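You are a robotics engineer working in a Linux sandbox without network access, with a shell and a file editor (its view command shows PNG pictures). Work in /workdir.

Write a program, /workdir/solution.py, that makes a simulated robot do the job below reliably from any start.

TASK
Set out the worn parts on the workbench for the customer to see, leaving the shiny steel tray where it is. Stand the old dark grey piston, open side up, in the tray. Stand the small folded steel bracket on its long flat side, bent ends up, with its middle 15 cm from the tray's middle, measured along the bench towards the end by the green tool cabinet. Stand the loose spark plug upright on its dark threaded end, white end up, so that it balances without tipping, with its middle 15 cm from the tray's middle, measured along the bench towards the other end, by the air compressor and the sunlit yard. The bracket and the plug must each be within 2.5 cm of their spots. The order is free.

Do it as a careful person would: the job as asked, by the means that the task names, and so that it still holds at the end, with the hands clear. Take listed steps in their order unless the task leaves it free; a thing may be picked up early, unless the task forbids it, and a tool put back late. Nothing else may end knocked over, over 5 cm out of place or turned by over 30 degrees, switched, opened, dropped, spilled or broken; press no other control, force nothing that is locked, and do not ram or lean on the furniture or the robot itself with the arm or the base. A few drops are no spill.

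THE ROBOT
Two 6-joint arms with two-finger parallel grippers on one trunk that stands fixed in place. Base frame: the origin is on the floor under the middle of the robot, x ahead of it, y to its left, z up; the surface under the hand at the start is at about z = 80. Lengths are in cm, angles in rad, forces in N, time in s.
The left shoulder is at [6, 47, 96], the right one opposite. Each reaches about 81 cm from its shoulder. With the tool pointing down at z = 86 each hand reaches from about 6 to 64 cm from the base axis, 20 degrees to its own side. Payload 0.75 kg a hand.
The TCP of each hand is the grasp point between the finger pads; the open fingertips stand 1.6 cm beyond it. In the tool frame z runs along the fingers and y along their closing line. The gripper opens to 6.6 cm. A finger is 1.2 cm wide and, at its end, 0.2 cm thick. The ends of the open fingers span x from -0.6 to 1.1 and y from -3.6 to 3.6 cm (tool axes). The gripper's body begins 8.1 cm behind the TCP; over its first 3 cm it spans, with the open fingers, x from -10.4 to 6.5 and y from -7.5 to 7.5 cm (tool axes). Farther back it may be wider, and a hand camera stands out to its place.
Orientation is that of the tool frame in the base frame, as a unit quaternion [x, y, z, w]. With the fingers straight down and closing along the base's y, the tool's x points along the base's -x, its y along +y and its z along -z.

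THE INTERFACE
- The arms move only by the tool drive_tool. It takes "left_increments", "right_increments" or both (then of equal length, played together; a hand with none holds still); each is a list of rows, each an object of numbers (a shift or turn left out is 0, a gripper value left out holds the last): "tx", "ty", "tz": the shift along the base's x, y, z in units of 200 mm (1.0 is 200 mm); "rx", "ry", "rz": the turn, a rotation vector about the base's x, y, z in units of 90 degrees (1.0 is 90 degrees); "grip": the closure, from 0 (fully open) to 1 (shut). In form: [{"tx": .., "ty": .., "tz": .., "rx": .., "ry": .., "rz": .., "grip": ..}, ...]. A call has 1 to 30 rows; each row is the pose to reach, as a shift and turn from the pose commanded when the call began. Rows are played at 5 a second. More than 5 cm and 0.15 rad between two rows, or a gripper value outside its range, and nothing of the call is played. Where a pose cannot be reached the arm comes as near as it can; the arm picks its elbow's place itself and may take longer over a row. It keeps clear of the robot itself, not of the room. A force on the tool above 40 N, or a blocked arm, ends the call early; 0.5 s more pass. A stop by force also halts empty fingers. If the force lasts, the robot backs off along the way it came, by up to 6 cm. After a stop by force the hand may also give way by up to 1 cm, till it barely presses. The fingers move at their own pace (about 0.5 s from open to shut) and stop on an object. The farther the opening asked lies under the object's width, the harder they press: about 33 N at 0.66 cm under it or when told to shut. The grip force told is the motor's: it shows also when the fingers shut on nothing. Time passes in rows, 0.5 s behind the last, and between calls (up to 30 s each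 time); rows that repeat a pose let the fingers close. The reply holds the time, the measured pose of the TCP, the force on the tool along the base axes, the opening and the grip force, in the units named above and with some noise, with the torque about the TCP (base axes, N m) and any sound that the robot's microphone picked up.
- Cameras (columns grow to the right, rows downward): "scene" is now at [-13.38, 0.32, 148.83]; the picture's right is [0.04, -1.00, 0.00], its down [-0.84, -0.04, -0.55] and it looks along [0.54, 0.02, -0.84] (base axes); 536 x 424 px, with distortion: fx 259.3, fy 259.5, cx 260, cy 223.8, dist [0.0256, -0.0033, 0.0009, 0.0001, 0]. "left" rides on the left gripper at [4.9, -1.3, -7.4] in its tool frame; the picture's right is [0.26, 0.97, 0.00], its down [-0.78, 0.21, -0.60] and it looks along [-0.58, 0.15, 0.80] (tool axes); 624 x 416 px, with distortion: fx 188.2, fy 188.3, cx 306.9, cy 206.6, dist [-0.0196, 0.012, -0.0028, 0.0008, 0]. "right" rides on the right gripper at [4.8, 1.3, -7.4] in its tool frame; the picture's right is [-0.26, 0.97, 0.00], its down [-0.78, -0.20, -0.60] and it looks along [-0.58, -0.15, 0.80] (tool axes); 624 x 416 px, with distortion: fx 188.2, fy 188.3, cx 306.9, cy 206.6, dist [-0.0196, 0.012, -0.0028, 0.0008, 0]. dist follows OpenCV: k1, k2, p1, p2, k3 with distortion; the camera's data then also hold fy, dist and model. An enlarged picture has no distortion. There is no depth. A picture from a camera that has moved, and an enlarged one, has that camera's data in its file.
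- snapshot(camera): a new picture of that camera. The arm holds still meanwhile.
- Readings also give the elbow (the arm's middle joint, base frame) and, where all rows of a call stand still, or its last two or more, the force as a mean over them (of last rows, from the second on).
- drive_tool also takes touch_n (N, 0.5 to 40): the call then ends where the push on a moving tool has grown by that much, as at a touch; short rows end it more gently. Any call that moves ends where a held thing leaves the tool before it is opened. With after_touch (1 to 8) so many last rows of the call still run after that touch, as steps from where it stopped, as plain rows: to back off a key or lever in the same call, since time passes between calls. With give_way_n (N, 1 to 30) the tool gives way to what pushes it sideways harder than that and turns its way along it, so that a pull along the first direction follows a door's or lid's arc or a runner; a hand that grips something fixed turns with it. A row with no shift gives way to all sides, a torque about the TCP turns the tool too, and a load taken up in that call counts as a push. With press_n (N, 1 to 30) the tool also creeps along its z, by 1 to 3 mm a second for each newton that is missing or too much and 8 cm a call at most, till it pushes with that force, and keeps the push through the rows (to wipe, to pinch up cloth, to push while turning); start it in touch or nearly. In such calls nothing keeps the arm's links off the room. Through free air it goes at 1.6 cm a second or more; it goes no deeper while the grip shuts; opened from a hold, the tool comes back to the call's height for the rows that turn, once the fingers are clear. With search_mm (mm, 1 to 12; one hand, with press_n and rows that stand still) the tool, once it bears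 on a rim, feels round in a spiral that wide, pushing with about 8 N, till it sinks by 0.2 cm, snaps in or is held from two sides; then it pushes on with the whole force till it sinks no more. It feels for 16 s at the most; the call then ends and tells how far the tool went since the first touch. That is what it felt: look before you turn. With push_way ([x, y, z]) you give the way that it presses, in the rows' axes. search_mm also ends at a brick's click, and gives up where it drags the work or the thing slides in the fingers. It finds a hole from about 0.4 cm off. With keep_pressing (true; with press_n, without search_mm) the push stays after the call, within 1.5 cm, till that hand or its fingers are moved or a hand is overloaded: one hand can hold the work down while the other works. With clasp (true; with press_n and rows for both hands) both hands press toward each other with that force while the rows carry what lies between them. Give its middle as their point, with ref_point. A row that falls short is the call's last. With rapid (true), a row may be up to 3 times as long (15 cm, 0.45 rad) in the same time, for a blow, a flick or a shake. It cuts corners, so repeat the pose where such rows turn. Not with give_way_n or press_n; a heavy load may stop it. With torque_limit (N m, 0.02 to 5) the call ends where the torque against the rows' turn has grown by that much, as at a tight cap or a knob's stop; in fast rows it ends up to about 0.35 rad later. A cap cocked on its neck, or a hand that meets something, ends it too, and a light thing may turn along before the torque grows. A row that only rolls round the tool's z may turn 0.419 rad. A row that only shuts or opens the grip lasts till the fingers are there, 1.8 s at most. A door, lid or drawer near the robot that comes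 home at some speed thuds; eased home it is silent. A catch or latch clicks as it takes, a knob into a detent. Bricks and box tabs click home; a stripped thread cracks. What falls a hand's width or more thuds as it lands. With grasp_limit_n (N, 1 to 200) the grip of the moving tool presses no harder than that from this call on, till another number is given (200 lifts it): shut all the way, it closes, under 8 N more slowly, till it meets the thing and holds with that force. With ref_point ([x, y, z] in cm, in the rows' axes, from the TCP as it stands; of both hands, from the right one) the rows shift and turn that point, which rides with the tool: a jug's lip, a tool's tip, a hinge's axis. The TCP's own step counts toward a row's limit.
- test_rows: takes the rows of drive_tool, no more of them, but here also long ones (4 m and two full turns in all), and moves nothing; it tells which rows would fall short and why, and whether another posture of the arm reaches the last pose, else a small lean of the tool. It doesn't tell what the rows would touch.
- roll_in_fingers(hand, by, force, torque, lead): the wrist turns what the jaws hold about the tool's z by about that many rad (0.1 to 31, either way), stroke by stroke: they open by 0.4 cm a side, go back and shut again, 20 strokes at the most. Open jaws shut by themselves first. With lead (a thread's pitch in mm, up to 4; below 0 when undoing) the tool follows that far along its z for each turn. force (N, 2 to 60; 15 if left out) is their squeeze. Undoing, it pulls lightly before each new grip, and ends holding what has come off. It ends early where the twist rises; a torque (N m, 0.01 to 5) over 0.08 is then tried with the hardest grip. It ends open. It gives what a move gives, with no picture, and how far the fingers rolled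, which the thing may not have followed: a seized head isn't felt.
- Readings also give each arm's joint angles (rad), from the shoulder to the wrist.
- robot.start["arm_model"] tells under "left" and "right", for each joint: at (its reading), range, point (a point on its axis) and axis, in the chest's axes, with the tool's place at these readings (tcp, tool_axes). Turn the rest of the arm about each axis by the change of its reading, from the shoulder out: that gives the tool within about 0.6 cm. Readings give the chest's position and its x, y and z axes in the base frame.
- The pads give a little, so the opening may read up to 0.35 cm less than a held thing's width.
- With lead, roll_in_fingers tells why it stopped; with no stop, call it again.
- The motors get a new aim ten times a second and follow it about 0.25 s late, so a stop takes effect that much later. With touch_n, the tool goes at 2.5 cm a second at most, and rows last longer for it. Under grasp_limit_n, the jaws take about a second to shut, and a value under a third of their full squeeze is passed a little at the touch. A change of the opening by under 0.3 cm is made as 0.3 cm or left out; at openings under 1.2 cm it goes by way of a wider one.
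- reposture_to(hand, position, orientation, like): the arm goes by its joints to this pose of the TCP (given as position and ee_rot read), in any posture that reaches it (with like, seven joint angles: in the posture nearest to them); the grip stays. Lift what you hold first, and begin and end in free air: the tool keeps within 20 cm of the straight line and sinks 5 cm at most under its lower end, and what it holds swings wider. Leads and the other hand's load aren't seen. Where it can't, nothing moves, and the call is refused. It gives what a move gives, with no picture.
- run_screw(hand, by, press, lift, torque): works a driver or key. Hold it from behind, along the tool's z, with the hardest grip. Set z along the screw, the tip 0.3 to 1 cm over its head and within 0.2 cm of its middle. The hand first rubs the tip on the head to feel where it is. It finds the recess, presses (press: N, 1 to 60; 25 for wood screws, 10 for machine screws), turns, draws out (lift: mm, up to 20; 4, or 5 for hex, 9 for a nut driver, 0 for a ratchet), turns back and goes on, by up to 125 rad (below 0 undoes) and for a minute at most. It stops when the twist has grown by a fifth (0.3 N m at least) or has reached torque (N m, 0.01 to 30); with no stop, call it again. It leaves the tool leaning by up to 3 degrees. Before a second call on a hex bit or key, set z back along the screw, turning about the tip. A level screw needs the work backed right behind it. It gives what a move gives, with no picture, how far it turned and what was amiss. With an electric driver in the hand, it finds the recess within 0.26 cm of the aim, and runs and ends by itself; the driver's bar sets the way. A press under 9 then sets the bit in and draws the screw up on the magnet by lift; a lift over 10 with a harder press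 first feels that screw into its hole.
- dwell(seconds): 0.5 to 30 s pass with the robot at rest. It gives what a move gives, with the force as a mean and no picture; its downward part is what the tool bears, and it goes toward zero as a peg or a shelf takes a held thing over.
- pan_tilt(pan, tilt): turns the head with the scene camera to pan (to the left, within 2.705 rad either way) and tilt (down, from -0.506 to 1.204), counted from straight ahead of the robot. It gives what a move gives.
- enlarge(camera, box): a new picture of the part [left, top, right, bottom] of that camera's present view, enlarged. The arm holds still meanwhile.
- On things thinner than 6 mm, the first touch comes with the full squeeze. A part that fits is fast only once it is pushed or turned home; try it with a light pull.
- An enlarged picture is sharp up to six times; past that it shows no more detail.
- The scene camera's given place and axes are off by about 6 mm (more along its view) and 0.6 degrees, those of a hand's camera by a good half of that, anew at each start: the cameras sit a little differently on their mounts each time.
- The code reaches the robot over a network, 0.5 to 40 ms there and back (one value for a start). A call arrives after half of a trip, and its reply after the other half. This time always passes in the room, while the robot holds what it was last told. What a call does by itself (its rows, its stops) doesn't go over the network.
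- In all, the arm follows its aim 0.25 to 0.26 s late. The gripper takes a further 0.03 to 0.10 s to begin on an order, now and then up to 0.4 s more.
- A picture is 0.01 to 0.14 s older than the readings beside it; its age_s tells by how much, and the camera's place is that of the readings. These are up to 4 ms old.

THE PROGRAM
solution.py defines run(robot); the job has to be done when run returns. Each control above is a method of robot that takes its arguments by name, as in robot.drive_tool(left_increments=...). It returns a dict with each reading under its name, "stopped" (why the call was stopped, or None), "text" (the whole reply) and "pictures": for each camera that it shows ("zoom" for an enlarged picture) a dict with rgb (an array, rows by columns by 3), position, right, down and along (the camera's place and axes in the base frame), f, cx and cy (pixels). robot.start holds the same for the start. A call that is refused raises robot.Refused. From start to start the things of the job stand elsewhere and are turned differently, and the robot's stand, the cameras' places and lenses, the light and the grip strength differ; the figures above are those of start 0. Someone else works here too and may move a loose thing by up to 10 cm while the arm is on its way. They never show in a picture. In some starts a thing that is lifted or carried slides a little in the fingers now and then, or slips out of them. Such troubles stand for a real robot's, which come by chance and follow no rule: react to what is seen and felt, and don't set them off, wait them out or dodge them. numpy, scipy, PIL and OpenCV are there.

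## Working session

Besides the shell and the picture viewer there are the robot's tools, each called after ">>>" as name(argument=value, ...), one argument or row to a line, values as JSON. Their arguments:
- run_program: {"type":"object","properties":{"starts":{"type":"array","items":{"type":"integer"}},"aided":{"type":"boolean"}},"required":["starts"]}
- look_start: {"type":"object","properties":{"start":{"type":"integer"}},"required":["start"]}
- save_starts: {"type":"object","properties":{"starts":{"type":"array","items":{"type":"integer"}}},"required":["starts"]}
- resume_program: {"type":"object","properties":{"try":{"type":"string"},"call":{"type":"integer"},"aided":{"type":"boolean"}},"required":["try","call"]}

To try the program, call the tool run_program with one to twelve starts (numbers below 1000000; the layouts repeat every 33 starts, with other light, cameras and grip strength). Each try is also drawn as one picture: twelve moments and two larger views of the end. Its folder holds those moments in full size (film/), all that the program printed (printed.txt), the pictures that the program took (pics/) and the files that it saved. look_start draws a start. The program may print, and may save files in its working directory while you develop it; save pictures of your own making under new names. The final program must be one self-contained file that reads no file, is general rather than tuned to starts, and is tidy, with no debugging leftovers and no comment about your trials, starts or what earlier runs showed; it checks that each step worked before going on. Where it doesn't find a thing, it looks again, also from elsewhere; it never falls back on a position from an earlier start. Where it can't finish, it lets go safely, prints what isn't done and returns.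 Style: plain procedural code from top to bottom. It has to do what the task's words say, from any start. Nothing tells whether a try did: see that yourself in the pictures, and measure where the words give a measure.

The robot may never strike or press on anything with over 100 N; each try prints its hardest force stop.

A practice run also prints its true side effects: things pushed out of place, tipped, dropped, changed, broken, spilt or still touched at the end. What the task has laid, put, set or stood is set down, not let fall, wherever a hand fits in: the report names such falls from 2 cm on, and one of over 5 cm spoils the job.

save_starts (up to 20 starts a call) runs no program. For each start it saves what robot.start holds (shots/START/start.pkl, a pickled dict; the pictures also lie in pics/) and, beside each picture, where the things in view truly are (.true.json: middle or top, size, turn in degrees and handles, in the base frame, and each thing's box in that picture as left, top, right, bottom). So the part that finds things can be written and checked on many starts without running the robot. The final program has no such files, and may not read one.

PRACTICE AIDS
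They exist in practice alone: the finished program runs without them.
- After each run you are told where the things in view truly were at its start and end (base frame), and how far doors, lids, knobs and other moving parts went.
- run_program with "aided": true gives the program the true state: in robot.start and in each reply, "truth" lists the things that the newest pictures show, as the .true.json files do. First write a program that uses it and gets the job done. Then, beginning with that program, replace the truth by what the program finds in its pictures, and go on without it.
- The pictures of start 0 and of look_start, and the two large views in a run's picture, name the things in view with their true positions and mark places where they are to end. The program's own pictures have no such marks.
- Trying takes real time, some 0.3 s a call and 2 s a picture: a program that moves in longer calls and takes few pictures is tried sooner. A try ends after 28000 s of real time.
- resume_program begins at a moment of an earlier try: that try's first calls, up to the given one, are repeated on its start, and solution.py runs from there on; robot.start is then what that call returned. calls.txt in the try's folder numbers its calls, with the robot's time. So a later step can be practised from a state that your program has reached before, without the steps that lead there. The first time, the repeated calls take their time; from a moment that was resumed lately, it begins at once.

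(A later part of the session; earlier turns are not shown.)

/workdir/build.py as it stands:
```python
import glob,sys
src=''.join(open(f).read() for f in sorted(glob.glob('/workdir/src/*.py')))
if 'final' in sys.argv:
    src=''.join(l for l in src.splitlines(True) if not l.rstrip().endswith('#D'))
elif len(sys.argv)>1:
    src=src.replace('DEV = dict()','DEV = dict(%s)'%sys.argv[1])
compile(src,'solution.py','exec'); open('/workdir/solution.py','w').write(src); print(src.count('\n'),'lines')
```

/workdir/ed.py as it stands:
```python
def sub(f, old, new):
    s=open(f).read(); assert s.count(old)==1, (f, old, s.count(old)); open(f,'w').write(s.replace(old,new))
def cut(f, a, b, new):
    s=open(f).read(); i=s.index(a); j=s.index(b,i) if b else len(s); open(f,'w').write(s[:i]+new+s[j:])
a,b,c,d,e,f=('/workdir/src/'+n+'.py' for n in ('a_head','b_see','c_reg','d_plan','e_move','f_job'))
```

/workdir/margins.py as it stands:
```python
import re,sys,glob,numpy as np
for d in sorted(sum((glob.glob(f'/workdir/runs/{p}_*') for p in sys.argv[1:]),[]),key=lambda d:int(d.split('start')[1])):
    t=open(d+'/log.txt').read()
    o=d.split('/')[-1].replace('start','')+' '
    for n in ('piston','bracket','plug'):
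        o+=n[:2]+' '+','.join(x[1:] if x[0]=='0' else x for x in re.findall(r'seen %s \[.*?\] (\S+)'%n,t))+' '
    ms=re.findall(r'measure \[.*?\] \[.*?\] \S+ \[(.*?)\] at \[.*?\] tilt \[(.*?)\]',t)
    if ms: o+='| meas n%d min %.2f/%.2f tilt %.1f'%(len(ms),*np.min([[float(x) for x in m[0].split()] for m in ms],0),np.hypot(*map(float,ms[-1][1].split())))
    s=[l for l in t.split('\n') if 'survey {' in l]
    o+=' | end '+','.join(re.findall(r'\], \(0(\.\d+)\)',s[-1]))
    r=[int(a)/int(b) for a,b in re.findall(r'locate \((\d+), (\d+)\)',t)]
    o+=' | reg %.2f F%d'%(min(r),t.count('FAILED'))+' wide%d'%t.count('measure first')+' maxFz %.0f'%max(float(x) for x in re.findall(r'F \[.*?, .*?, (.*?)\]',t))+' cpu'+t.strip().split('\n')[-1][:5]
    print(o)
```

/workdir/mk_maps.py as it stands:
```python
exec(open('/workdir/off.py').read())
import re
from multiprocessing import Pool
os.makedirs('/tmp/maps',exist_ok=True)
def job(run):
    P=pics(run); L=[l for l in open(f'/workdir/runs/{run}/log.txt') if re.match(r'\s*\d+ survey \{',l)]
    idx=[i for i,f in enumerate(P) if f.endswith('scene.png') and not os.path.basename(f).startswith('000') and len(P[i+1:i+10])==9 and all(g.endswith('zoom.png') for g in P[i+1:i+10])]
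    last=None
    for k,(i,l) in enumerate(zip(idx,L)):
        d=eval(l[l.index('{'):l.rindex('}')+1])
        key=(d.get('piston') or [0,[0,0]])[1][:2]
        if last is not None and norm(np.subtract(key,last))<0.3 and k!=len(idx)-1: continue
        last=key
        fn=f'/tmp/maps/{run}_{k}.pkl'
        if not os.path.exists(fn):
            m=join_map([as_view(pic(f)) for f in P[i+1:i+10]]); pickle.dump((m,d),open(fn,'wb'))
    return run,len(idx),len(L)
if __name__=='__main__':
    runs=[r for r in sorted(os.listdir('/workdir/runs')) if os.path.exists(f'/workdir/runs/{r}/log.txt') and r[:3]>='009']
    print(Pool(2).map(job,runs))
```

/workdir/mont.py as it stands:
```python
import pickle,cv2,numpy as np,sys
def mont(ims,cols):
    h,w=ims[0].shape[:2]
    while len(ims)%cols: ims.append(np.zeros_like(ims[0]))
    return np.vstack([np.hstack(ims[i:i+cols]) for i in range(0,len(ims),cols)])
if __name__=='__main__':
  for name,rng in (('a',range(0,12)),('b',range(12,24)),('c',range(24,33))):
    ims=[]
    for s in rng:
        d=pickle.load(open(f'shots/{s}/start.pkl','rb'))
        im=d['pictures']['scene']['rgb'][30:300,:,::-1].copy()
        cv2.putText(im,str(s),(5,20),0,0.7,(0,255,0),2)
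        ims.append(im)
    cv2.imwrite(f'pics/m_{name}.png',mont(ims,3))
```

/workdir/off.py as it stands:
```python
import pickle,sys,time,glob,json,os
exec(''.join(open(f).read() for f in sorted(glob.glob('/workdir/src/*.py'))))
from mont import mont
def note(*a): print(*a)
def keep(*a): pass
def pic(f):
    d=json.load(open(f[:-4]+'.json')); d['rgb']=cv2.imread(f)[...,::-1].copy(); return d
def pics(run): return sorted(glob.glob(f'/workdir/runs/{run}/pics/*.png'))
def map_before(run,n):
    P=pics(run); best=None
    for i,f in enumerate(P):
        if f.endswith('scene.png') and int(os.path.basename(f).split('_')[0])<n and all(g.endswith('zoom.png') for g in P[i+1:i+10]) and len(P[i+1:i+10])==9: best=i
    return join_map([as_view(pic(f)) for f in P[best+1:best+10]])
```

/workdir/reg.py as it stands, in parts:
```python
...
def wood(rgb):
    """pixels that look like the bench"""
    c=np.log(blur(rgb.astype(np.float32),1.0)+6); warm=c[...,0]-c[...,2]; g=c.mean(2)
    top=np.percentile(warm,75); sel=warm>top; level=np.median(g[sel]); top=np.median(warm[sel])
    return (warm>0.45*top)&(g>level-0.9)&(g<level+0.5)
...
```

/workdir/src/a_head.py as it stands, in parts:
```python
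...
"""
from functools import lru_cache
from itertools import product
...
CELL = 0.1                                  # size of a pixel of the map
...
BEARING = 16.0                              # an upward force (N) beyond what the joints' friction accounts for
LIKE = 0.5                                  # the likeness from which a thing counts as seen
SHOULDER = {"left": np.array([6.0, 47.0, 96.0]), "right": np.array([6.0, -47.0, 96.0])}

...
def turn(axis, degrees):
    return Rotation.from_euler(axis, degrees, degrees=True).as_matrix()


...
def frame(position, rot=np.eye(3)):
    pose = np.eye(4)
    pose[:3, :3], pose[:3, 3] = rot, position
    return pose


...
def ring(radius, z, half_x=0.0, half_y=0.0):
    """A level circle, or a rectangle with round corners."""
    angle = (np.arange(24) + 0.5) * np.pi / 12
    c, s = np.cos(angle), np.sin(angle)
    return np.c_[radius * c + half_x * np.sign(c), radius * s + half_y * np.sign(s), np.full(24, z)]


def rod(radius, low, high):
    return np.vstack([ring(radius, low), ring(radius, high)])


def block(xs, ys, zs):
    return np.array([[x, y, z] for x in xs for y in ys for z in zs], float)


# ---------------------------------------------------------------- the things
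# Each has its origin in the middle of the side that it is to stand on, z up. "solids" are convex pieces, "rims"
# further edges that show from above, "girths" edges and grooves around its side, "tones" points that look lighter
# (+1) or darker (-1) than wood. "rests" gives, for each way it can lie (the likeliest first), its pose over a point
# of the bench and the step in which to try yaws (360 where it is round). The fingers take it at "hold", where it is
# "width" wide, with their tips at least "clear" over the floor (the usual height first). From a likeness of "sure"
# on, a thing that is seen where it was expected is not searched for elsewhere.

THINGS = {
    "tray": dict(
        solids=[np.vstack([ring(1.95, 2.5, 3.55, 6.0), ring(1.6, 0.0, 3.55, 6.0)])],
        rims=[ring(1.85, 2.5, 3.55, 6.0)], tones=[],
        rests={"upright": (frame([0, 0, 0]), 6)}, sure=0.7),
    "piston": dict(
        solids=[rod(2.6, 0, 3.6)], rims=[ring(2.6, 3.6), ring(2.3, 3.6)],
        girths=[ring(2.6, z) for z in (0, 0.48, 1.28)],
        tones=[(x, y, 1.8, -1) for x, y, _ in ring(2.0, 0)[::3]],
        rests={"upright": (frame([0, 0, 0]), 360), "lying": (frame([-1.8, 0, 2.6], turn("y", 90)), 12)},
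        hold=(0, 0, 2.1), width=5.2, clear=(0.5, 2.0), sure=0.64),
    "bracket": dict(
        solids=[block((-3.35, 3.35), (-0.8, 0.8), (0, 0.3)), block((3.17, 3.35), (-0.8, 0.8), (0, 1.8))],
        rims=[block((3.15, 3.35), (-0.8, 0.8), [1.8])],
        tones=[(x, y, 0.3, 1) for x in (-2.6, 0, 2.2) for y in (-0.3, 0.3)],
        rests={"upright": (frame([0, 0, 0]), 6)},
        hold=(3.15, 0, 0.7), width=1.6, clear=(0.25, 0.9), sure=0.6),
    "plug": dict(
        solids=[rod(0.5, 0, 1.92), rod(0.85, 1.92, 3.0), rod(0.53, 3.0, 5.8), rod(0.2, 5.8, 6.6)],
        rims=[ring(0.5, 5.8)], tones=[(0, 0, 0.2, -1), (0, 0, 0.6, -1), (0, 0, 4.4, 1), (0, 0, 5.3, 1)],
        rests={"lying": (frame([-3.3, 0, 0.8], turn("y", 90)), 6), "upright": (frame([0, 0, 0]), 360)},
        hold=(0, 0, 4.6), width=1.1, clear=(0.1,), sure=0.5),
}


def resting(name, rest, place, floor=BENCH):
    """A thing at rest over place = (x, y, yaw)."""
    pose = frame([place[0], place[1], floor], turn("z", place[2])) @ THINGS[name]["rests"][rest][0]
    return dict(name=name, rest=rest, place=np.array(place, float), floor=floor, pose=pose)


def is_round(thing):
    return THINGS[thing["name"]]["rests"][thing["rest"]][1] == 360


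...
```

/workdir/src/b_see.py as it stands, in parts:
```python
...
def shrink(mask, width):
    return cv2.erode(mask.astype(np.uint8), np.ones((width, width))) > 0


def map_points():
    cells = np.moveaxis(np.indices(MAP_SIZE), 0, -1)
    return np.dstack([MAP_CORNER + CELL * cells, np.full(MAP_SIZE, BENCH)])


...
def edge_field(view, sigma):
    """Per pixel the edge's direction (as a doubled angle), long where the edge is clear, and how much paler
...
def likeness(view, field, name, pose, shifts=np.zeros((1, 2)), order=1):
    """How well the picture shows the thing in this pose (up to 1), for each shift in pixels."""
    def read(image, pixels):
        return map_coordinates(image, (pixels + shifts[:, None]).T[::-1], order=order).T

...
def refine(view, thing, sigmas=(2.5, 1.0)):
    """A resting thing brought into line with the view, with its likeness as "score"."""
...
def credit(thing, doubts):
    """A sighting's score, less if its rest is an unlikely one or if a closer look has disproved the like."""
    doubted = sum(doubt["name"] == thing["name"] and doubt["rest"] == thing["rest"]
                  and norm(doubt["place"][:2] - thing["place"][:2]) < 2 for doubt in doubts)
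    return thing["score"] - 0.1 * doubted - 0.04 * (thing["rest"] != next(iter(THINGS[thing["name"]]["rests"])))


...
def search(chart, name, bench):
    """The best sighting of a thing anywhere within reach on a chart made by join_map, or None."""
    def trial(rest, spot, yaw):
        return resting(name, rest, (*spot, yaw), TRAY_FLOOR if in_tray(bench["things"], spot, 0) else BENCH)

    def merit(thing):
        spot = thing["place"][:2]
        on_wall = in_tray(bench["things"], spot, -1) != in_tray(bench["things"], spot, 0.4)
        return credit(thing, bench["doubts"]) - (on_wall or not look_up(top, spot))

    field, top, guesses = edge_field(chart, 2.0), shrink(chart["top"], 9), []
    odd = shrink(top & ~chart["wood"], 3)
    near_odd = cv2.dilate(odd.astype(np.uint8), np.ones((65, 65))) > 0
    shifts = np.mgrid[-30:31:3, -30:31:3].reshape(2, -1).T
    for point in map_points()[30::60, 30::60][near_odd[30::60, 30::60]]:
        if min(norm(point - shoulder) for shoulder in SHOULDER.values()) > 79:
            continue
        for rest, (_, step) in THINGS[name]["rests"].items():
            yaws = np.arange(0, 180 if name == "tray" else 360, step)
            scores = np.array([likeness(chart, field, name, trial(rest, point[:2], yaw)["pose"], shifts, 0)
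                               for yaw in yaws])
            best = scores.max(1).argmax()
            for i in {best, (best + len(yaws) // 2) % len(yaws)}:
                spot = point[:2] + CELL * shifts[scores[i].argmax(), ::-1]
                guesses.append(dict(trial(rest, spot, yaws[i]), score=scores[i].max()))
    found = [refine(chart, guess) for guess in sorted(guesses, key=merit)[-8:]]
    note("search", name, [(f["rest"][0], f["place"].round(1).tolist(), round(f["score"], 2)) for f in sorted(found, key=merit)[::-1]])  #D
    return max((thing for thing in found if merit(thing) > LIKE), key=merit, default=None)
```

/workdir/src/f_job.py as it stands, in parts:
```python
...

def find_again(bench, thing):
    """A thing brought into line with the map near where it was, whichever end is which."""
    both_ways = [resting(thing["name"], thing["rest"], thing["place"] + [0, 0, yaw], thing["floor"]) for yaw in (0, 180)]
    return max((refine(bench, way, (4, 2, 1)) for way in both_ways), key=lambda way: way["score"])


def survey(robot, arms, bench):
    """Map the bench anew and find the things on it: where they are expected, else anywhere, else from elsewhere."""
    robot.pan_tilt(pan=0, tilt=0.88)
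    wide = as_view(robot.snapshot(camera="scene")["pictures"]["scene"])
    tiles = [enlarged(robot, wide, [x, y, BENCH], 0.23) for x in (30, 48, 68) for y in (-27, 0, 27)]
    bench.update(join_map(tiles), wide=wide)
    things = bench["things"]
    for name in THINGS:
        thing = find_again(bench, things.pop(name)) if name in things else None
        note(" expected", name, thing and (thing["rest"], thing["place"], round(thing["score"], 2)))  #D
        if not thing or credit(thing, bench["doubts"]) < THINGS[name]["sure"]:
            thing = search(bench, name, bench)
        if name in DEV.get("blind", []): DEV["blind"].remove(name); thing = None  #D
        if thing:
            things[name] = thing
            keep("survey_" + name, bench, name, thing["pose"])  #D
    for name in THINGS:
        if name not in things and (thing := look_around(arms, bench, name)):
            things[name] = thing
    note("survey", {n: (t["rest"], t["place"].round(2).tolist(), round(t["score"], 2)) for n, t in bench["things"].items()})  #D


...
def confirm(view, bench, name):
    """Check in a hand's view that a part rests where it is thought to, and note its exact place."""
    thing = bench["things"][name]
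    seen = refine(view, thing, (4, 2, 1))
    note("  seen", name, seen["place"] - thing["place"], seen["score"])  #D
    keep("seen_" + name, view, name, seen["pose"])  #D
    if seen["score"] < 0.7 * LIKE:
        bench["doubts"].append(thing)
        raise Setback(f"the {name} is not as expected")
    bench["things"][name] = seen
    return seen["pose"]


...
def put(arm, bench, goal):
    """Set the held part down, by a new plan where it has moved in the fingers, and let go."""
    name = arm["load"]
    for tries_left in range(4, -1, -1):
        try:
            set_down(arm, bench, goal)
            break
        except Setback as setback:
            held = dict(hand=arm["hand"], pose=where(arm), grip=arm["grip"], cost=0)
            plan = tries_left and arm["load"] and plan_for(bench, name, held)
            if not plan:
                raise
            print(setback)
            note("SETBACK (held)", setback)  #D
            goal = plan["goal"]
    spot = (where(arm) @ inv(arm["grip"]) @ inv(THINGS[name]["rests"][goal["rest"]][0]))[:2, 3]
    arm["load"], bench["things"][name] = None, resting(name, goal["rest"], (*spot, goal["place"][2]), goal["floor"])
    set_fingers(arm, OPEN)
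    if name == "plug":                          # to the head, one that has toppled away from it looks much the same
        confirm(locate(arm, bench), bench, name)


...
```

```bash
cd /workdir && python margins.py 016; grep -E "SETBACK|survey|PLAN|seen|search plug|expected plug" runs/016_start81/log.txt | cut -c1-330 | tail -22; for s in 76 79 84; do echo == $s; grep -E "SETBACK|survey|PLAN" runs/016_start$s/log.txt | cut -c1-210; done; ls runs/016_start81/k*plug*
```

```text
016_74 pi .74,.77 br .49,.52 pl .66,.71,.54 | meas n4 min 0.33/0.53 tilt 0.5 | end .9,.73,.75,.55 | reg 0.73 F0 wide1 maxFz 13 cpu   89
016_75 pi .75,.8 br .61,.51 pl .68,.71,.55 | meas n4 min 0.43/0.50 tilt 0.5 | end .88,.75,.75,.58 | reg 0.72 F0 wide0 maxFz 11 cpu   84
016_76 pi .77,.82 br .63,.61 pl .69,.68,.7,.67,.68,.56 | meas n4 min 0.51/0.53 tilt 0.5 | end .88,.68,.75,.59 | reg 0.69 F0 wide0 maxFz 13 cpu   95
016_77 pi .65,.79 br .62,.64 pl .69,.71,.54 | meas n4 min 0.40/0.51 tilt 0.4 | end .89,.73,.75,.58 | reg 0.75 F0 wide0 maxFz 11 cpu   86
016_78 pi .8,.81 br .63,.66 pl .67,.7,.52 | meas n4 min 0.43/0.51 tilt 0.4 | end .89,.72,.7,.57 | reg 0.61 F0 wide0 maxFz 10 cpu   90
016_79 pi .73,.76 br .5,.5 pl .65,.69,.65,.69,.5 | meas n4 min 0.37/0.52 tilt 0.4 | end .88,.71,.75,.57 | reg 0.80 F0 wide0 maxFz 10 cpu   89
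016_80 pi .78,.76 br .65,.58 pl .66,.7,.57 | meas n3 min 0.48/0.48 tilt 0.1 | end .88,.73,.73,.57 | reg 0.65 F0 wide0 maxFz 10 cpu   83
016_81 pi .75,.76 br .57,.57 pl .66,.69,.6 | meas n4 min 0.47/0.43 tilt 0.4 | end .86,.73,.72,.55 | reg 0.74 F0 wide0 maxFz 9 cpu  113
016_82 pi .74,.73 br .54,.52 pl .68,.71,.57 | meas n4 min 0.45/0.48 tilt 0.5 | end .89,.69,.72,.57 | reg 0.66 F0 wide0 maxFz 18 cpu   82
016_83 pi .83,.78 br .64,.66 pl .65,.69,.55 | meas n4 min 0.42/0.49 tilt 0.4 | end .88,.75,.74,.58 | reg 0.64 F0 wide0 maxFz 12 cpu   85
016_84 pi .76,.83,.82,.82 br .02,.54,.55 pl .66,.68,.59 | meas n4 min 0.47/0.46 tilt 0.7 | end .87,.75,.7,.58 | reg 0.77 F1 wide0 maxFz 8 cpu  140
016_85 pi .8,.83 br .56,.53 pl .66,.7,.6 | meas n4 min 0.47/0.47 tilt 0.5 | end .86,.75,.71,.58 | reg 0.70 F1 wide0 maxFz 12 cpu   87
   46 PLAN bracket False ('left', 'up', [59.2, 10.0, 135.0], 'lean', (20.0), (20.0), (1.27))
   48   seen bracket [ 0.01 -0.3   0.54] 0.57
   49   seen bracket [ 0.04 -0.04 -0.97] 0.57
   58  expected plug ('lying', ([ 36.65, -12.49,  -0.47]), (0.69))
   58 survey {'tray': ('up', [59.26, -4.99, 180.35], (0.85)), 'piston': ('up', [59.23, -4.93, 30.0], (0.72)), 'bracket': ('up', [59.12, 10.25, 137.75], (0.72)), 'plug': ('lying', [36.65, -12.49, -0.47], (0.69))}
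   58 PLAN plug False ('right', 'up', [59.3, -20.0, 75.0], 'lean', (25.0), (65.0), (2.16))
   60   seen plug [ 0.09 -0.    0.41] 0.66
   62   seen plug [ 0.03 -0.   -0.12] 0.69
   82   seen plug [0.06 0.   0.  ] 0.6
   87  expected plug ('up', ([ 59.27, -20.14, 255.  ]), (0.53))
  102 search plug [('l', [61.6, 2.1, -1.6], (0.55)), ('l', [61.6, 2.1, -1.6], (0.55)), ('l', [68.4, 43.2, 4.9], (0.49)), ('l', [72.3, 46.6, 12.3], (0.46)), ('l', [72.3, 46.5, 12.3], (0.46)), ('l', [79.8, -30.1, 266.0], (0.45)), ('l', [58.3, 10.2, 321.0], (0.44)), ('l', [62.9, -9.3, 258.1], (0.42))]
  103 survey {'tray': ('up', [59.26, -4.99, 360.26], (0.86)), 'piston': ('up', [59.23, -4.93, 30.0], (0.72)), 'bracket': ('up', [59.12, 10.25, 137.78], (0.72)), 'plug': ('lying', [61.63, 2.12, -1.56], (0.55))}
  103 PLAN plug False None
  103 PLAN plug True None
  108  expected plug ('lying', ([61.47,  2.11, -1.44]), (0.55))
  108 survey {'tray': ('up', [59.26, -4.99, 360.27], (0.85)), 'piston': ('up', [59.23, -4.93, 30.0], (0.72)), 'bracket': ('up', [59.12, 10.24, 137.7], (0.72)), 'plug': ('lying', [61.47, 2.11, -1.44], (0.55))}
  108 PLAN plug False None
  108 PLAN plug True None
  112  expected plug ('lying', ([61.68,  2.12, -1.56]), (0.55))
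  112 survey {'tray': ('up', [59.27, -5.0, 540.43], (0.86)), 'piston': ('up', [59.23, -4.93, 210.0], (0.73)), 'bracket': ('up', [59.12, 10.24, 137.69], (0.72)), 'plug': ('lying', [61.68, 2.12, -1.56], (0.55))}
  113 PLAN plug False None
  113 PLAN plug True None
== 76
   28 survey {'tray': ('up', [52.44, -0.9, -0.01], (0.88)), 'piston': ('up', [32.95, 0.72, 0.0], (0.7)), 'bracket': ('up', [42.76, 9.48, 90.07], (0.8)), 'plug': ('lying', [40.22, -7.27, -0.0], (0.7))}
   29 PLAN piston False ('right', 'up', [52.4, -0.9, 15.0], 'lean', (30.0), (30.0), (1.73))
   40 survey {'tray': ('up', [52.44, -0.9, 179.98], (0.88)), 'piston': ('up', [52.38, -0.81, 15.0], (0.68)), 'bracket': ('up', [42.76, 9.48, 90.06], (0.8)), 'plug': ('lying', [40.23, -7.28, 0.53], (0.7))}
   41 PLAN bracket False ('left', 'up', [52.4, 14.1, 105.0], 'lean', (15.0), (15.0), (0.41))
   51 survey {'tray': ('up', [52.43, -0.92, 359.98], (0.88)), 'piston': ('up', [52.38, -0.81, 15.0], (0.68)), 'bracket': ('up', [52.8, 13.98, 105.62], (0.75)), 'plug': ('lying', [40.23, -7.28, 0.5], (0.7))}
   53 PLAN plug False ('right', 'lying', [35.0, -15.0, 330.0], 'lean', (15.0), (15.0), (1.71))
   64 survey {'tray': ('up', [52.43, -0.94, 360.0], (0.88)), 'piston': ('up', [52.38, -0.81, 15.0], (0.68)), 'bracket': ('up', [52.8, 13.98, 105.6], (0.75)), 'plug': ('lying', [34.82, -15.04, 330.09], (0.71))}
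   65 PLAN plug False ('right', 'up', [52.5, -15.9, 90.0], 'lean', (35.0), (55.0), (1.42))
   95 survey {'tray': ('up', [52.43, -0.92, 539.99], (0.88)), 'piston': ('up', [52.38, -0.81, 15.0], (0.68)), 'bracket': ('up', [52.8, 13.98, 105.61], (0.75)), 'plug': ('up', [52.62, -16.07, 90.0], (0.59))}
== 79
   30 survey {'tray': ('up', [49.54, 2.62, -0.04], (0.88)), 'piston': ('up', [30.8, 3.89, 0.0], (0.7)), 'bracket': ('up', [33.1, 23.55, 90.04], (0.8)), 'plug': ('lying', [36.12, -13.39, -0.45], (0.7))}
   30 PLAN piston False ('left', 'up', [49.5, 2.6, 345.0], 'lean', (30.0), (30.0), (1.3))
   39 survey {'tray': ('up', [49.54, 2.62, 179.96], (0.88)), 'piston': ('up', [49.29, 2.66, 345.0], (0.71)), 'bracket': ('up', [33.1, 23.55, 90.02], (0.8)), 'plug': ('lying', [36.12, -13.38, -0.45], (0.7))}
   40 PLAN bracket False ('left', 'up', [49.5, 17.6, 105.0], 'lean', (0.0), (0.0), (0.43))
   51 survey {'tray': ('up', [49.54, 2.62, 179.91], (0.88)), 'piston': ('up', [49.29, 2.66, 345.0], (0.71)), 'bracket': ('up', [49.65, 17.71, 106.02], (0.75)), 'plug': ('lying', [36.11, -13.38, -0.47], (0.7))}
   52 PLAN plug False ('right', 'up', [49.5, -12.4, 90.0], 'lean', (25.0), (65.0), (2.1))
   56 SETBACK the plug slipped out of the fingers
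   60 survey {'tray': ('up', [49.54, 2.61, 359.95], (0.88)), 'piston': ('up', [49.29, 2.66, 525.0], (0.71)), 'bracket': ('up', [49.66, 17.71, 105.97], (0.75)), 'plug': ('lying', [36.51, -13.66, 5.49], (0.7))}
   60 PLAN plug False ('right', 'up', [49.5, -12.4, 90.0], 'lean', (25.0), (65.0), (2.59))
   89 survey {'tray': ('up', [49.54, 2.62, 359.92], (0.88)), 'piston': ('up', [49.29, 2.66, 705.0], (0.71)), 'bracket': ('up', [49.65, 17.71, 106.03], (0.75)), 'plug': ('up', [49.62, -12.33, 90.0], (0.57))}
== 84
   40 survey {'tray': ('up', [63.23, -4.94, 0.8], (0.87)), 'piston': ('up', [39.95, -6.38, 0.0], (0.78)), 'bracket': ('up', [40.2, 9.66, 91.28], (0.81)), 'plug': ('lying', [36.59, -17.7, 0.24], (0.68))}
   40 PLAN piston False ('right', 'up', [63.2, -4.9, 30.0], 'lean', (50.0), (50.0), (3.58))
   42 SETBACK the piston slipped out of the fingers
   57 survey {'tray': ('up', [63.23, -4.94, 180.79], (0.86)), 'piston': ('up', [51.31, -7.23, 0.0], (0.8)), 'bracket': ('up', [40.2, 9.66, 91.28], (0.81)), 'plug': ('lying', [36.59, -17.69, 0.39], (0.69))}
   58 PLAN piston False ('right', 'up', [63.2, -4.9, 285.0], 'lean', (50.0), (50.0), (3.84))
   76 survey {'tray': ('up', [63.23, -4.94, 180.81], (0.87)), 'piston': ('up', [63.31, -4.99, 285.0], (0.75)), 'bracket': ('up', [40.2, 9.66, 91.28], (0.81)), 'plug': ('lying', [36.59, -17.69, 0.41], (0.69))}
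   76 PLAN bracket False ('left', 'up', [63.0, 10.1, 135.0], 'lean', (25.0), (25.0), (1.55))
   79 SETBACK the bracket is not as expected
   97 survey {'tray': ('up', [63.25, -4.95, 360.69], (0.87)), 'piston': ('up', [63.31, -4.99, 285.0], (0.75)), 'bracket': ('up', [38.7, 16.54, 92.31], (0.8)), 'plug': ('lying', [36.59, -17.69, 0.4], (0.69))}
   97 PLAN bracket False ('left', 'up', [63.0, 10.1, 135.0], 'lean', (30.0), (30.0), (1.96))
  111 survey {'tray': ('up', [63.25, -4.94, 540.67], (0.87)), 'piston': ('up', [63.31, -4.99, 465.0], (0.75)), 'bracket': ('up', [63.4, 10.03, 134.99], (0.7)), 'plug': ('lying', [36.59, -17.69, 0.4], (0.69))}
  111 PLAN plug False ('right', 'up', [63.5, -19.9, 75.0], 'lean', (25.0), (65.0), (1.76))
  140 survey {'tray': ('up', [63.25, -4.95, 540.7], (0.87)), 'piston': ('up', [63.31, -4.99, 645.0], (0.75)), 'bracket': ('up', [63.4, 10.03, 134.98], (0.7)), 'plug': ('up', [63.56, -19.96, 75.0], (0.58))}
runs/016_start81/k04_survey_plug.png
runs/016_start81/k10_survey_plug.png
runs/016_start81/k16_survey_plug.png
runs/016_start81/k17_seen_plug.png
runs/016_start81/k18_seen_plug.png
runs/016_start81/k27_seen_plug.png
runs/016_start81/k31_survey_plug.png
runs/016_start81/k35_survey_plug.png
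runs/016_start81/k39_survey_plug.png
```

```bash
cd /workdir && cat > /tmp/e.py <<'EOF'
exec(open('/workdir/ed.py').read())
cut(a,'# Each has its origin','def resting(','''# Each has its origin in the middle of the side that it is to stand on, z up. "solids" are convex pieces, "rims"
# further edges that show from above, "girths" edges and grooves around its side, "tones" points that look lighter
# (+1) or darker (-1) than wood. The fingers take it at "hold", where it is "width" wide, with their tips at least
# "clear" over the floor (the usual height first). "rests" are the ways it can lie, the likeliest first: its pose
# over a point of the bench, the step in which to try yaws (360 where it is round), and the likeness from which a
# sighting of it is sure.

Rest = namedtuple("Rest", "pose step sure")
THINGS = {
    "tray": dict(
        solids=[np.vstack([ring(1.95, 2.5, 3.55, 6.0), ring(1.6, 0.0, 3.55, 6.0)])],
        rims=[ring(1.85, 2.5, 3.55, 6.0)], tones=[],
        rests={"upright": Rest(np.eye(4), 6, 0.7)}),
    "piston": dict(
        solids=[rod(2.6, 0, 3.6)], rims=[ring(2.6, 3.6), ring(2.3, 3.6)],
        girths=[ring(2.6, z) for z in (0, 0.48, 1.28)], tones=[(x, y, 1.8, -1) for x, y, _ in ring(2.0, 0)[::3]],
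        hold=(0, 0, 2.1), width=5.2, clear=(0.5, 2.0),
        rests={"upright": Rest(np.eye(4), 360, 0.65), "lying": Rest(frame([-1.8, 0, 2.6], turn("y", 90)), 12, 0.65)}),
    "bracket": dict(
        solids=[block((-3.35, 3.35), (-0.8, 0.8), (0, 0.3)), block((3.17, 3.35), (-0.8, 0.8), (0, 1.8))],
        rims=[block((3.15, 3.35), (-0.8, 0.8), [1.8])],
        tones=[(x, y, 0.3, 1) for x in (-2.6, 0, 2.2) for y in (-0.3, 0.3)],
        hold=(3.15, 0, 0.7), width=1.6, clear=(0.25, 0.9),
        rests={"upright": Rest(np.eye(4), 6, 0.63)}),
    "plug": dict(
        solids=[rod(0.5, 0, 1.92), rod(0.85, 1.92, 3.0), rod(0.53, 3.0, 5.8), rod(0.2, 5.8, 6.6)],
        rims=[ring(0.5, 5.8)], tones=[(0, 0, 0.2, -1), (0, 0, 0.6, -1), (0, 0, 4.4, 1), (0, 0, 5.3, 1)],
        hold=(0, 0, 4.6), width=1.1, clear=(0.1,),
        rests={"lying": Rest(frame([-3.3, 0, 0.8], turn("y", 90)), 6, 0.65), "upright": Rest(np.eye(4), 360, 0.47)}),
}


''')
sub(a,'from functools','from collections import namedtuple\nfrom functools')
sub(a,'THINGS[name]["rests"][rest][0]','THINGS[name]["rests"][rest].pose')
sub(a,'''def is_round(thing):
    return THINGS[thing["name"]]["rests"][thing["rest"]][1] == 360
''','''def rest_of(thing):
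    return THINGS[thing["name"]]["rests"][thing["rest"]]


def is_round(thing):
    return rest_of(thing).step == 360
''')
sub(a,'LIKE = 0.5                                  # the likeness from which a thing counts as seen\n','')
sub(b,'return thing["score"] - 0.1 * doubted','return thing["score"] - 0.06 * doubted')
cut(b,'    field, top, guesses = ',None,'''    field, top, found = edge_field(chart, 2.0), shrink(chart["top"], 9), []
    near_odd = ~shrink(~shrink(top & ~chart["wood"], 3), 65)
    points = [point for point in map_points()[30::60, 30::60][near_odd[30::60, 30::60]]
              if min(norm(point - shoulder) for shoulder in SHOULDER.values()) < 79]
    shifts = np.mgrid[-30:31:3, -30:31:3].reshape(2, -1).T
    for rest, way in THINGS[name]["rests"].items():
        yaws, guesses = np.arange(0, 180 if name == "tray" else 360, way.step), []
        for point in points:
            scores = np.array([likeness(chart, field, name, trial(rest, point[:2], yaw)["pose"], shifts, 0)
                               for yaw in yaws])
            best = scores.max(1).argmax()
            for i in {best, (best + len(yaws) // 2) % len(yaws)}:
                spot = point[:2] + CELL * shifts[scores[i].argmax(), ::-1]
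                guesses.append(dict(trial(rest, spot, yaws[i]), score=scores[i].max()))
        found += [refine(chart, guess) for guess in sorted(guesses, key=merit)[-6:]]
    note("search", name, [(f["rest"][0], f["place"].round(1).tolist(), round(f["score"], 2)) for f in sorted(found, key=merit)[::-1]])  #D
    return max((thing for thing in found if merit(thing) > rest_of(thing).sure - 0.08), key=merit, default=None)
''')
sub(f,'THINGS[name]["sure"]','rest_of(thing).sure')
sub(f,'seen["score"] < 0.7 * LIKE','seen["score"] < 0.35')
sub(f,'inv(THINGS[name]["rests"][goal["rest"]][0])','inv(rest_of(goal).pose)')
cut(f,'def find_again(','def survey(','''def find_again(bench, thing):
    """A thing brought into line with the map near where it was, either end first."""
    x, y, yaw = thing["place"]
    ways = [resting(thing["name"], thing["rest"], (x, y, (yaw + half) % 360), thing["floor"]) for half in (0, 180)]
    return max((refine(bench, way, (4, 2, 1)) for way in ways), key=lambda way: way["score"])


''')
EOF
python /tmp/e.py && python build.py && grep -n "LIKE" src/*.py; rm -f /tmp/maps/009* /tmp/maps/010*; sed -i "s/r\[:3\]>='009'/r[:3]>='016'/" mk_maps.py; python mk_maps.py >/dev/null; cat > t_search.py <<'EOF'
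exec(open('/workdir/off.py').read())
from multiprocessing import Pool
L=[]
def note(*a): L.append(a)
def job(f):
    m,d=pickle.load(open(f,'rb')); m.update(things={},doubts=[])
    out=os.path.basename(f)[:-4]
    for n in THINGS:
        t=search(m,n,m) if n!='tray' else refine(m,resting(n,'upright',d[n][1]))
        if t: m['things'][n]=t
        if n=='tray': continue
        p=np.array(d[n][1]); C=L[-1][2]
        far={}
        for r,pl,s in C:
            if norm(np.array(pl[:2])-p[:2])>6 and not(t and norm(np.array(pl[:2])-t['place'][:2])<6): far[r]=max(far.get(r,0),s)
        alt=max([s for r,pl,s in C if t and r!=t['rest'][0] and norm(np.array(pl[:2])-t['place'][:2])<6]+[0])
        out+=' | '+(f"{t['rest'][0]} {t['score']:.2f} d{norm(t['place'][:2]-p[:2]):.1f} alt {alt:.2f}" if t else 'NONE')+' far '+' '.join(f'{k}{v:.2f}' for k,v in sorted(far.items()))
    return out
if __name__=='__main__':
    F=sorted(sum([glob.glob('/tmp/maps/'+a+'.pkl') for a in sys.argv[1:]],[]))
    for o in Pool(2).imap(job,F): print(o,flush=True)
EOF
ls /tmp/maps | tr '\n' ' '
```

```text
1030 lines
011_start18_0.pkl 011_start18_1.pkl 011_start18_3.pkl 011_start35_0.pkl 011_start35_1.pkl 011_start35_5.pkl 011_start37_0.pkl 011_start37_1.pkl 011_start37_3.pkl 011_start3_0.pkl 011_start3_1.pkl 011_start3_3.pkl 011_start42_0.pkl 011_start42_1.pkl 011_start42_3.pkl 011_start57_0.pkl 011_start57_1.pkl 011_start57_3.pkl 011_start59_0.pkl 011_start59_1.pkl 011_start59_3.pkl 011_start7_0.pkl 011_start7_1.pkl 011_start7_3.pkl 012_start60_0.pkl 012_start60_1.pkl 012_start60_7.pkl 012_start61_0.pkl 012_start61_1.pkl 012_start61_2.pkl 012_start61_7.pkl 012_start62_0.pkl 012_start62_1.pkl 012_start62_2.pkl 012_start62_3.pkl 012_start62_7.pkl 012_start63_0.pkl 012_start63_1.pkl 012_start63_2.pkl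 012_start63_3.pkl 012_start63_8.pkl 012_start64_0.pkl 012_start64_1.pkl 012_start64_2.pkl 012_start64_6.pkl 012_start65_0.pkl 012_start65_1.pkl 012_start65_2.pkl 012_start65_3.pkl 012_start65_7.pkl 016_start74_0.pkl 016_start74_1.pkl 016_start74_3.pkl 016_start75_0.pkl 016_start75_1.pkl 016_start75_3.pkl 016_start76_0.pkl 016_start76_1.pkl 016_start76_4.pkl 016_start77_0.pkl 016_start77_1.pkl 016_start77_3.pkl 016_start78_0.pkl 016_start78_1.pkl 016_start78_3.pkl 016_start79_0.pkl 016_start79_1.pkl 016_start79_4.pkl 016_start80_0.pkl 016_start80_1.pkl 016_start80_3.pkl 016_start81_0.pkl 016_start81_1.pkl 016_start81_5.pkl 016_start82_0.pkl 016_start82_1.pkl 016_start82_3.pkl 016_start83_0.pkl 016_start83_1.pkl 016_start83_3.pkl 016_start84_0.pkl 016_start84_1.pkl 016_start84_2.pkl 016_start84_5.pkl 016_start85_0.pkl 016_start85_1.pkl 016_start85_3.pkl 
```

```bash
cd /workdir && time python t_search.py '012_start60_7' '012_start65_[0127]' '016_start8[1245]_0' '016_start81_5' '016_start84_5' '016_start7[45]_3' '016_start76_4' '016_start8[0235]_3' '011_start37_[03]' '011_start57_[03]'
```

```text
011_start37_0 | u 0.71 d0.0 alt 0.60 far l0.43 u0.43 | u 0.81 d0.0 alt 0.00 far u0.48 | l 0.70 d0.0 alt 0.45 far l0.47 u0.33
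011_start37_3 | u 0.69 d0.2 alt 0.62 far l0.43 u0.44 | u 0.74 d0.0 alt 0.00 far u0.48 | u 0.58 d0.0 alt 0.50 far l0.57 u0.34
011_start57_0 | u 0.74 d0.0 alt 0.00 far l0.55 u0.40 | u 0.81 d0.0 alt 0.00 far u0.50 | l 0.69 d0.0 alt 0.46 far l0.52 u0.36
011_start57_3 | u 0.68 d0.1 alt 0.61 far l0.55 u0.40 | u 0.65 d0.0 alt 0.00 far u0.46 | u 0.57 d0.0 alt 0.53 far l0.54 u0.36
012_start60_7 | u 0.65 d0.8 alt 0.64 far l0.45 u0.46 | u 0.75 d0.0 alt 0.00 far u0.46 | u 0.58 d0.0 alt 0.54 far l0.47 u0.33
012_start65_0 | u 0.73 d0.0 alt 0.45 far l0.44 u0.48 | u 0.80 d0.0 alt 0.00 far  | l 0.69 d0.0 alt 0.44 far l0.48 u0.42
012_start65_1 | u 0.69 d0.0 alt 0.54 far l0.44 u0.48 | u 0.81 d0.0 alt 0.00 far  | l 0.69 d0.0 alt 0.44 far l0.48 u0.45
012_start65_2 | l 0.75 d0.0 alt 0.60 far l0.44 u0.48 | u 0.81 d0.0 alt 0.00 far  | l 0.69 d0.0 alt 0.44 far l0.48 u0.36
012_start65_7 | u 0.67 d0.1 alt 0.62 far l0.44 u0.48 | u 0.74 d0.0 alt 0.00 far u0.48 | u 0.55 d0.0 alt 0.55 far l0.48 u0.36
016_start74_3 | u 0.73 d0.0 alt 0.57 far l0.45 u0.48 | u 0.75 d0.0 alt 0.00 far u0.47 | u 0.55 d0.0 alt 0.54 far l0.46 u0.32
016_start75_3 | u 0.78 d0.0 alt 0.60 far l0.43 u0.44 | u 0.75 d0.0 alt 0.00 far u0.47 | u 0.58 d0.0 alt 0.50 far l0.46 u0.38
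016_start76_4 | u 0.66 d0.0 alt 0.62 far l0.55 u0.34 | u 0.75 d0.0 alt 0.00 far u0.48 | u 0.59 d0.0 alt 0.57 far l0.46 u0.37
016_start80_3 | u 0.77 d0.0 alt 0.64 far l0.44 u0.44 | u 0.73 d0.0 alt 0.00 far u0.46 | u 0.57 d0.0 alt 0.50 far l0.47 u0.33
016_start81_0 | u 0.75 d0.0 alt 0.60 far l0.42 u0.48 | u 0.80 d0.0 alt 0.00 far u0.48 | l 0.69 d0.0 alt 0.42 far l0.53 u0.44
016_start81_5 | u 0.74 d0.0 alt 0.60 far l0.42 u0.49 | u 0.72 d0.0 alt 0.00 far u0.41 | u 0.53 d22.4 alt 0.00 far l0.49 u0.32
016_start82_0 | u 0.79 d0.0 alt 0.55 far l0.42 u0.44 | u 0.80 d0.0 alt 0.00 far u0.50 | l 0.69 d0.0 alt 0.33 far l0.48 u0.35
016_start82_3 | u 0.69 d0.0 alt 0.64 far l0.42 u0.45 | u 0.72 d0.0 alt 0.00 far u0.47 | u 0.57 d0.0 alt 0.50 far l0.47 u0.35
016_start83_3 | u 0.73 d0.1 alt 0.61 far l0.42 u0.47 | u 0.74 d0.0 alt 0.00 far u0.43 | u 0.58 d0.0 alt 0.00 far l0.46 u0.34
016_start84_0 | u 0.78 d0.0 alt 0.55 far l0.42 u0.46 | u 0.81 d0.0 alt 0.00 far u0.50 | l 0.68 d0.0 alt 0.34 far l0.49 u0.46
016_start84_5 | u 0.77 d0.0 alt 0.62 far l0.43 u0.46 | u 0.70 d0.0 alt 0.00 far u0.41 | u 0.58 d0.0 alt 0.50 far l0.49 u0.48
016_start85_0 | u 0.76 d0.0 alt 0.48 far l0.44 u0.44 | u 0.79 d0.0 alt 0.00 far u0.50 | l 0.69 d0.0 alt 0.45 far l0.49 u0.36
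016_start85_3 | u 0.75 d0.0 alt 0.66 far l0.44 u0.44 | u 0.71 d0.0 alt 0.00 far u0.43 | u 0.58 d0.0 alt 0.48 far l0.48 u0.35
real	7m5.527s
user	13m26.610s
sys	0m1.362s
```

```bash
cd /workdir && sed -i 's/rest_of(thing).sure - 0.08/rest_of(thing).sure - 0.07/' src/b_see.py && python build.py 'drop=["bracket"]*6+["piston"]*4+["plug"]*4'
```

```text
1030 lines
```

>>> run_program(
  starts=[86,87,88,89,90,91],
)

```text
start 86: the program ran to its end; ended at 1922 s after 1031 calls; force stops 0; side effects: old piston tipped; old piston was let fall 3 cm into its place; picture: runs/017_start86/film.png
truly, at the start (base frame, cm): old piston middle [26.6, -11.9, 81.8], turned -55.0 degrees; bolt dish top [51.5, -9.3, 80.4], turned -90.0 degrees; steel bracket middle [30.7, 17.6, 81.0], turned -90.0 degrees; workbench top [73.0, 12.5, 80.0], turned -90.0 degrees; old spark plug middle [36.4, -18.0, 80.8], turned -90.0 degrees; parts tray middle [51.5, -9.3, 81.2], turned -90.0 degrees; right bench drawer middle [38.9, -12.5, 67.0], slid to 0.0 (shut 0.0, open 34.0)
truly, at the end (base frame, cm): old piston middle [25.6, -4.1, 82.5], turned 146.0 degrees; bolt dish top [51.5, -9.3, 80.4], turned -90.0 degrees; steel bracket middle [51.3, 5.9, 81.0], turned -74.0 degrees; workbench top [73.0, 12.5, 80.0], turned -90.0 degrees; old spark plug middle [49.9, -18.7, 80.8], turned -88.0 degrees; left bench drawer middle [38.9, 40.5, 67.0], slid to 0.0 (shut 0.0, open 34.0)
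truly, parts that move: right bench drawer slides from 0 (shut) to 340 (open) mm: 0 at the start, 0 to 0 on the way, 0 at the end; left bench drawer slides from 0 (shut) to 340 (open) mm: 0 at the start, 0 to 0 on the way, 0 at the end
the piston slipped out of the fingers
the piston slipped out of the fingers
the bracket slipped out of the fingers
the bracket slipped out of the fingers
the bracket slipped out of the fingers
the plug slipped out of the fingers
the plug slipped out of the fingers
the plug slipped out of the fingers
the bracket slipped out of the fingers
the bracket slipped out of the fingers
the bracket slipped out of the fingers
the plug slipped out of the fingers
Not done: piston, plug

start 87: the program ran to its end; ended at 1743 s after 1030 calls; force stops 1, the hardest at 40 N; side effects: none; picture: runs/017_start87/film.png
truly, at the start (base frame, cm): old piston middle [26.0, -4.7, 81.8], turned -50.0 degrees; bolt dish top [54.6, -9.8, 80.4], turned -90.0 degrees; steel bracket middle [33.7, 18.4, 81.0], turned -90.0 degrees; workbench top [73.0, 12.5, 80.0], turned -90.0 degrees; old spark plug middle [36.4, -18.0, 80.8], turned -90.0 degrees; parts tray middle [54.6, -9.8, 81.2], turned -90.0 degrees; right bench drawer middle [38.9, -12.5, 67.0], slid to 0.0 (shut 0.0, open 34.0)
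truly, at the end (base frame, cm): old piston middle [54.6, -10.0, 82.2], turned -121.0 degrees; bolt dish top [54.6, -9.7, 80.4], turned -90.0 degrees; steel bracket middle [54.6, 5.1, 81.0], turned -45.0 degrees; workbench top [73.0, 12.5, 80.0], turned -90.0 degrees; old spark plug middle [45.8, -18.1, 80.8], turned 79.0 degrees; left bench drawer middle [38.9, 40.5, 67.0], slid to 0.0 (shut 0.0, open 34.0)
truly, parts that move: right bench drawer slides from 0 (shut) to 340 (open) mm: 0 at the start, 0 to 0 on the way, 0 at the end; left bench drawer slides from 0 (shut) to 340 (open) mm: 0 at the start, 0 to 0 on the way, 0 at the end
the piston slipped out of the fingers
the piston slipped out of the fingers
the piston slipped out of the fingers
the bracket slipped out of the fingers
the bracket slipped out of the fingers
the bracket slipped out of the fingers
the plug slipped out of the fingers
the plug slipped out of the fingers
the piston slipped out of the fingers
the plug is not as expected
the left arm was stopped: stopped in row 1 (left hand): the force on the tool passed i
the bracket slipped out of the fingers
the bracket slipped out of the fingers
the bracket slipped out of the fingers
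the plug is not as expected
the plug is not as expected
Not done: plug

start 88: the program ran to its end; ended at 1498 s after 952 calls; force stops 0; side effects: old piston was let fall 5 cm into its place; picture: runs/017_start88/film.png
truly, at the start (base frame, cm): old piston middle [42.6, 1.0, 81.8], turned 123.0 degrees; bolt dish top [54.5, -7.4, 80.4], turned -90.0 degrees; steel bracket middle [35.1, 15.2, 81.0], turned -90.0 degrees; workbench top [73.0, 17.5, 80.0], turned -90.0 degrees; old spark plug middle [36.4, -13.0, 80.8], turned -90.0 degrees; parts tray middle [54.5, -7.4, 81.2], turned -90.0 degrees; right bench drawer middle [38.9, -7.5, 67.0], slid to 0.0 (shut 0.0, open 34.0)
truly, at the end (base frame, cm): old piston middle [55.2, -6.9, 82.2], turned 111.0 degrees; bolt dish top [55.0, -7.2, 80.4], turned -87.0 degrees; steel bracket middle [55.1, 7.9, 81.0], turned -74.0 degrees; workbench top [73.0, 17.5, 80.0], turned -90.0 degrees; old spark plug middle [55.0, -22.3, 83.3], turned -16.0 degrees; left bench drawer middle [38.9, 45.5, 67.0], slid to 0.0 (shut 0.0, open 34.0)
truly, parts that move: right bench drawer slides from 0 (shut) to 340 (open) mm: 0 at the start, 0 to 0 on the way, 0 at the end; left bench drawer slides from 0 (shut) to 340 (open) mm: 0 at the start, 0 to 0 on the way, 0 at the end
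the piston slipped out of the fingers
the bracket slipped out of the fingers
the bracket slipped out of the fingers
the bracket slipped out of the fingers
the plug slipped out of the fingers
the right hand did not get where it should
the plug could not be made out in the fingers
the plug could not be made out in the fingers
the plug could not be made out in the fingers
the plug could not be made out in the fingers
the plug could not be made out in the fingers
the piston slipped out of the fingers
the piston slipped out of the fingers
the bracket slipped out of the fingers
the bracket slipped out of the fingers
the bracket slipped out of the fingers
the piston slipped out of the fingers
All three parts stand on their spots.

start 89: the program ran to its end; ended at 2254 s after 1262 calls; force stops 0; side effects: old piston tipped; old piston was dropped, not set down; old piston was let fall 4 cm into its place; picture: runs/017_start89/film.png
truly, at the start (base frame, cm): old piston middle [30.6, 8.7, 81.8], turned 116.0 degrees; bolt dish top [56.5, -7.0, 80.4], turned -90.0 degrees; steel bracket middle [43.3, 6.5, 81.0], turned -90.0 degrees; workbench top [73.0, 12.5, 80.0], turned -90.0 degrees; old spark plug middle [36.4, -18.0, 80.8], turned -90.0 degrees; parts tray middle [56.5, -7.0, 81.2], turned -90.0 degrees; right bench drawer middle [38.9, -12.5, 67.0], slid to 0.0 (shut 0.0, open 34.0); spark plug middle [65.0, 42.0, 91.2], turned -90.0 degrees
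truly, at the end (base frame, cm): old piston middle [59.4, -7.5, 83.2], turned 154.0 degrees; bolt dish top [56.5, -7.0, 80.4], turned -90.0 degrees; steel bracket middle [56.6, 7.8, 81.0], turned -73.0 degrees; workbench top [73.0, 12.5, 80.0], turned -90.0 degrees; old spark plug middle [56.1, -22.1, 83.3], turned 103.0 degrees; left bench drawer middle [38.9, 40.5, 67.0], slid to 0.0 (shut 0.0, open 34.0)
truly, parts that move: right bench drawer slides from 0 (shut) to 340 (open) mm: 0 at the start, 0 to 0 on the way, 0 at the end; left bench drawer slides from 0 (shut) to 340 (open) mm: 0 at the start, 0 to 0 on the way, 0 at the end
the piston slipped out of the fingers
the piston slipped out of the fingers
the bracket slipped out of the fingers
the bracket slipped out of the fingers
the bracket slipped out of the fingers
the plug slipped out of the fingers
the plug slipped out of the fingers
the plug slipped out of the fingers
the bracket slipped out of the fingers
the bracket slipped out of the fingers
the bracket slipped out of the fingers
the plug slipped out of the fingers
the plug slipped out of the fingers
Not done: piston

start 90: the program ran to its end; ended at 1672 s after 805 calls; force stops 0; side effects: old piston tipped; old piston was let fall 3 cm into its place; picture: runs/017_start90/film.png
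truly, at the start (base frame, cm): old piston middle [32.9, 12.5, 81.8], turned 107.0 degrees; bolt dish top [63.1, 5.8, 80.4], turned -90.0 degrees; steel bracket middle [34.1, 21.7, 81.0], turned -90.0 degrees; workbench top [73.0, 22.5, 80.0], turned -90.0 degrees; old spark plug middle [36.4, -8.0, 80.8], turned -90.0 degrees; parts tray middle [63.1, 5.8, 81.2], turned -90.0 degrees; right bench drawer middle [38.9, -2.5, 67.0], slid to 0.0 (shut 0.0, open 34.0)
truly, at the end (base frame, cm): old piston middle [36.1, 2.8, 81.8], turned 154.0 degrees; bolt dish top [63.1, 5.8, 80.4], turned -90.0 degrees; steel bracket middle [43.7, 20.3, 80.9], turned -73.0 degrees; workbench top [73.0, 22.5, 80.0], turned -90.0 degrees; old spark plug middle [60.1, -3.6, 80.8], turned -89.0 degrees
truly, parts that move: right bench drawer slides from 0 (shut) to 340 (open) mm: 0 at the start, 0 to 0 on the way, 0 at the end; left bench drawer slides from 0 (shut) to 340 (open) mm: 0 at the start, 0 to 0 on the way, 0 at the end
the piston slipped out of the fingers
the piston slipped out of the fingers
the bracket slipped out of the fingers
the plug slipped out of the fingers
the plug slipped out of the fingers
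the plug slipped out of the fingers
the plug slipped out of the fingers
Not done: piston, bracket, plug

start 91: the program ran to its end; ended at 999 s after 718 calls; force stops 0; side effects: old plug was dropped, not set down; old piston was let fall 5 cm into its place; picture: runs/017_start91/film.png
truly, at the start (base frame, cm): old piston middle [32.9, 7.8, 81.8], turned -167.0 degrees; bolt dish top [57.9, -8.9, 80.4], turned -90.0 degrees; steel bracket middle [39.3, -1.2, 81.0], turned -90.0 degrees; workbench top [73.0, 12.5, 80.0], turned -90.0 degrees; old spark plug middle [36.4, -18.0, 80.8], turned -90.0 degrees; parts tray middle [57.9, -8.9, 81.2], turned -90.0 degrees; right bench drawer middle [38.9, -12.5, 67.0], slid to 0.0 (shut 0.0, open 34.0)
truly, at the end (base frame, cm): old piston middle [57.3, -9.0, 82.2], turned 101.0 degrees; bolt dish top [57.5, -9.0, 80.4], turned -90.0 degrees; steel bracket middle [57.6, 6.0, 81.0], turned -77.0 degrees; workbench top [73.0, 12.5, 80.0], turned -90.0 degrees; old spark plug middle [51.6, -17.6, 80.8], turned -133.0 degrees; left bench drawer middle [38.9, 40.5, 67.0], slid to 0.0 (shut 0.0, open 34.0)
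truly, parts that move: right bench drawer slides from 0 (shut) to 340 (open) mm: 0 at the start, 0 to 0 on the way, 0 at the end; left bench drawer slides from 0 (shut) to 340 (open) mm: 0 at the start, 0 to 0 on the way, 0 at the end
the piston slipped out of the fingers
the piston slipped out of the fingers
the piston slipped out of the fingers
the bracket slipped out of the fingers
the bracket slipped out of the fingers
the bracket slipped out of the fingers
the plug slipped out of the fingers
the plug slipped out of the fingers
the plug slipped out of the fingers
the piston slipped out of the fingers
the bracket slipped out of the fingers
the bracket slipped out of the fingers
the bracket slipped out of the fingers
Not done: plug
```

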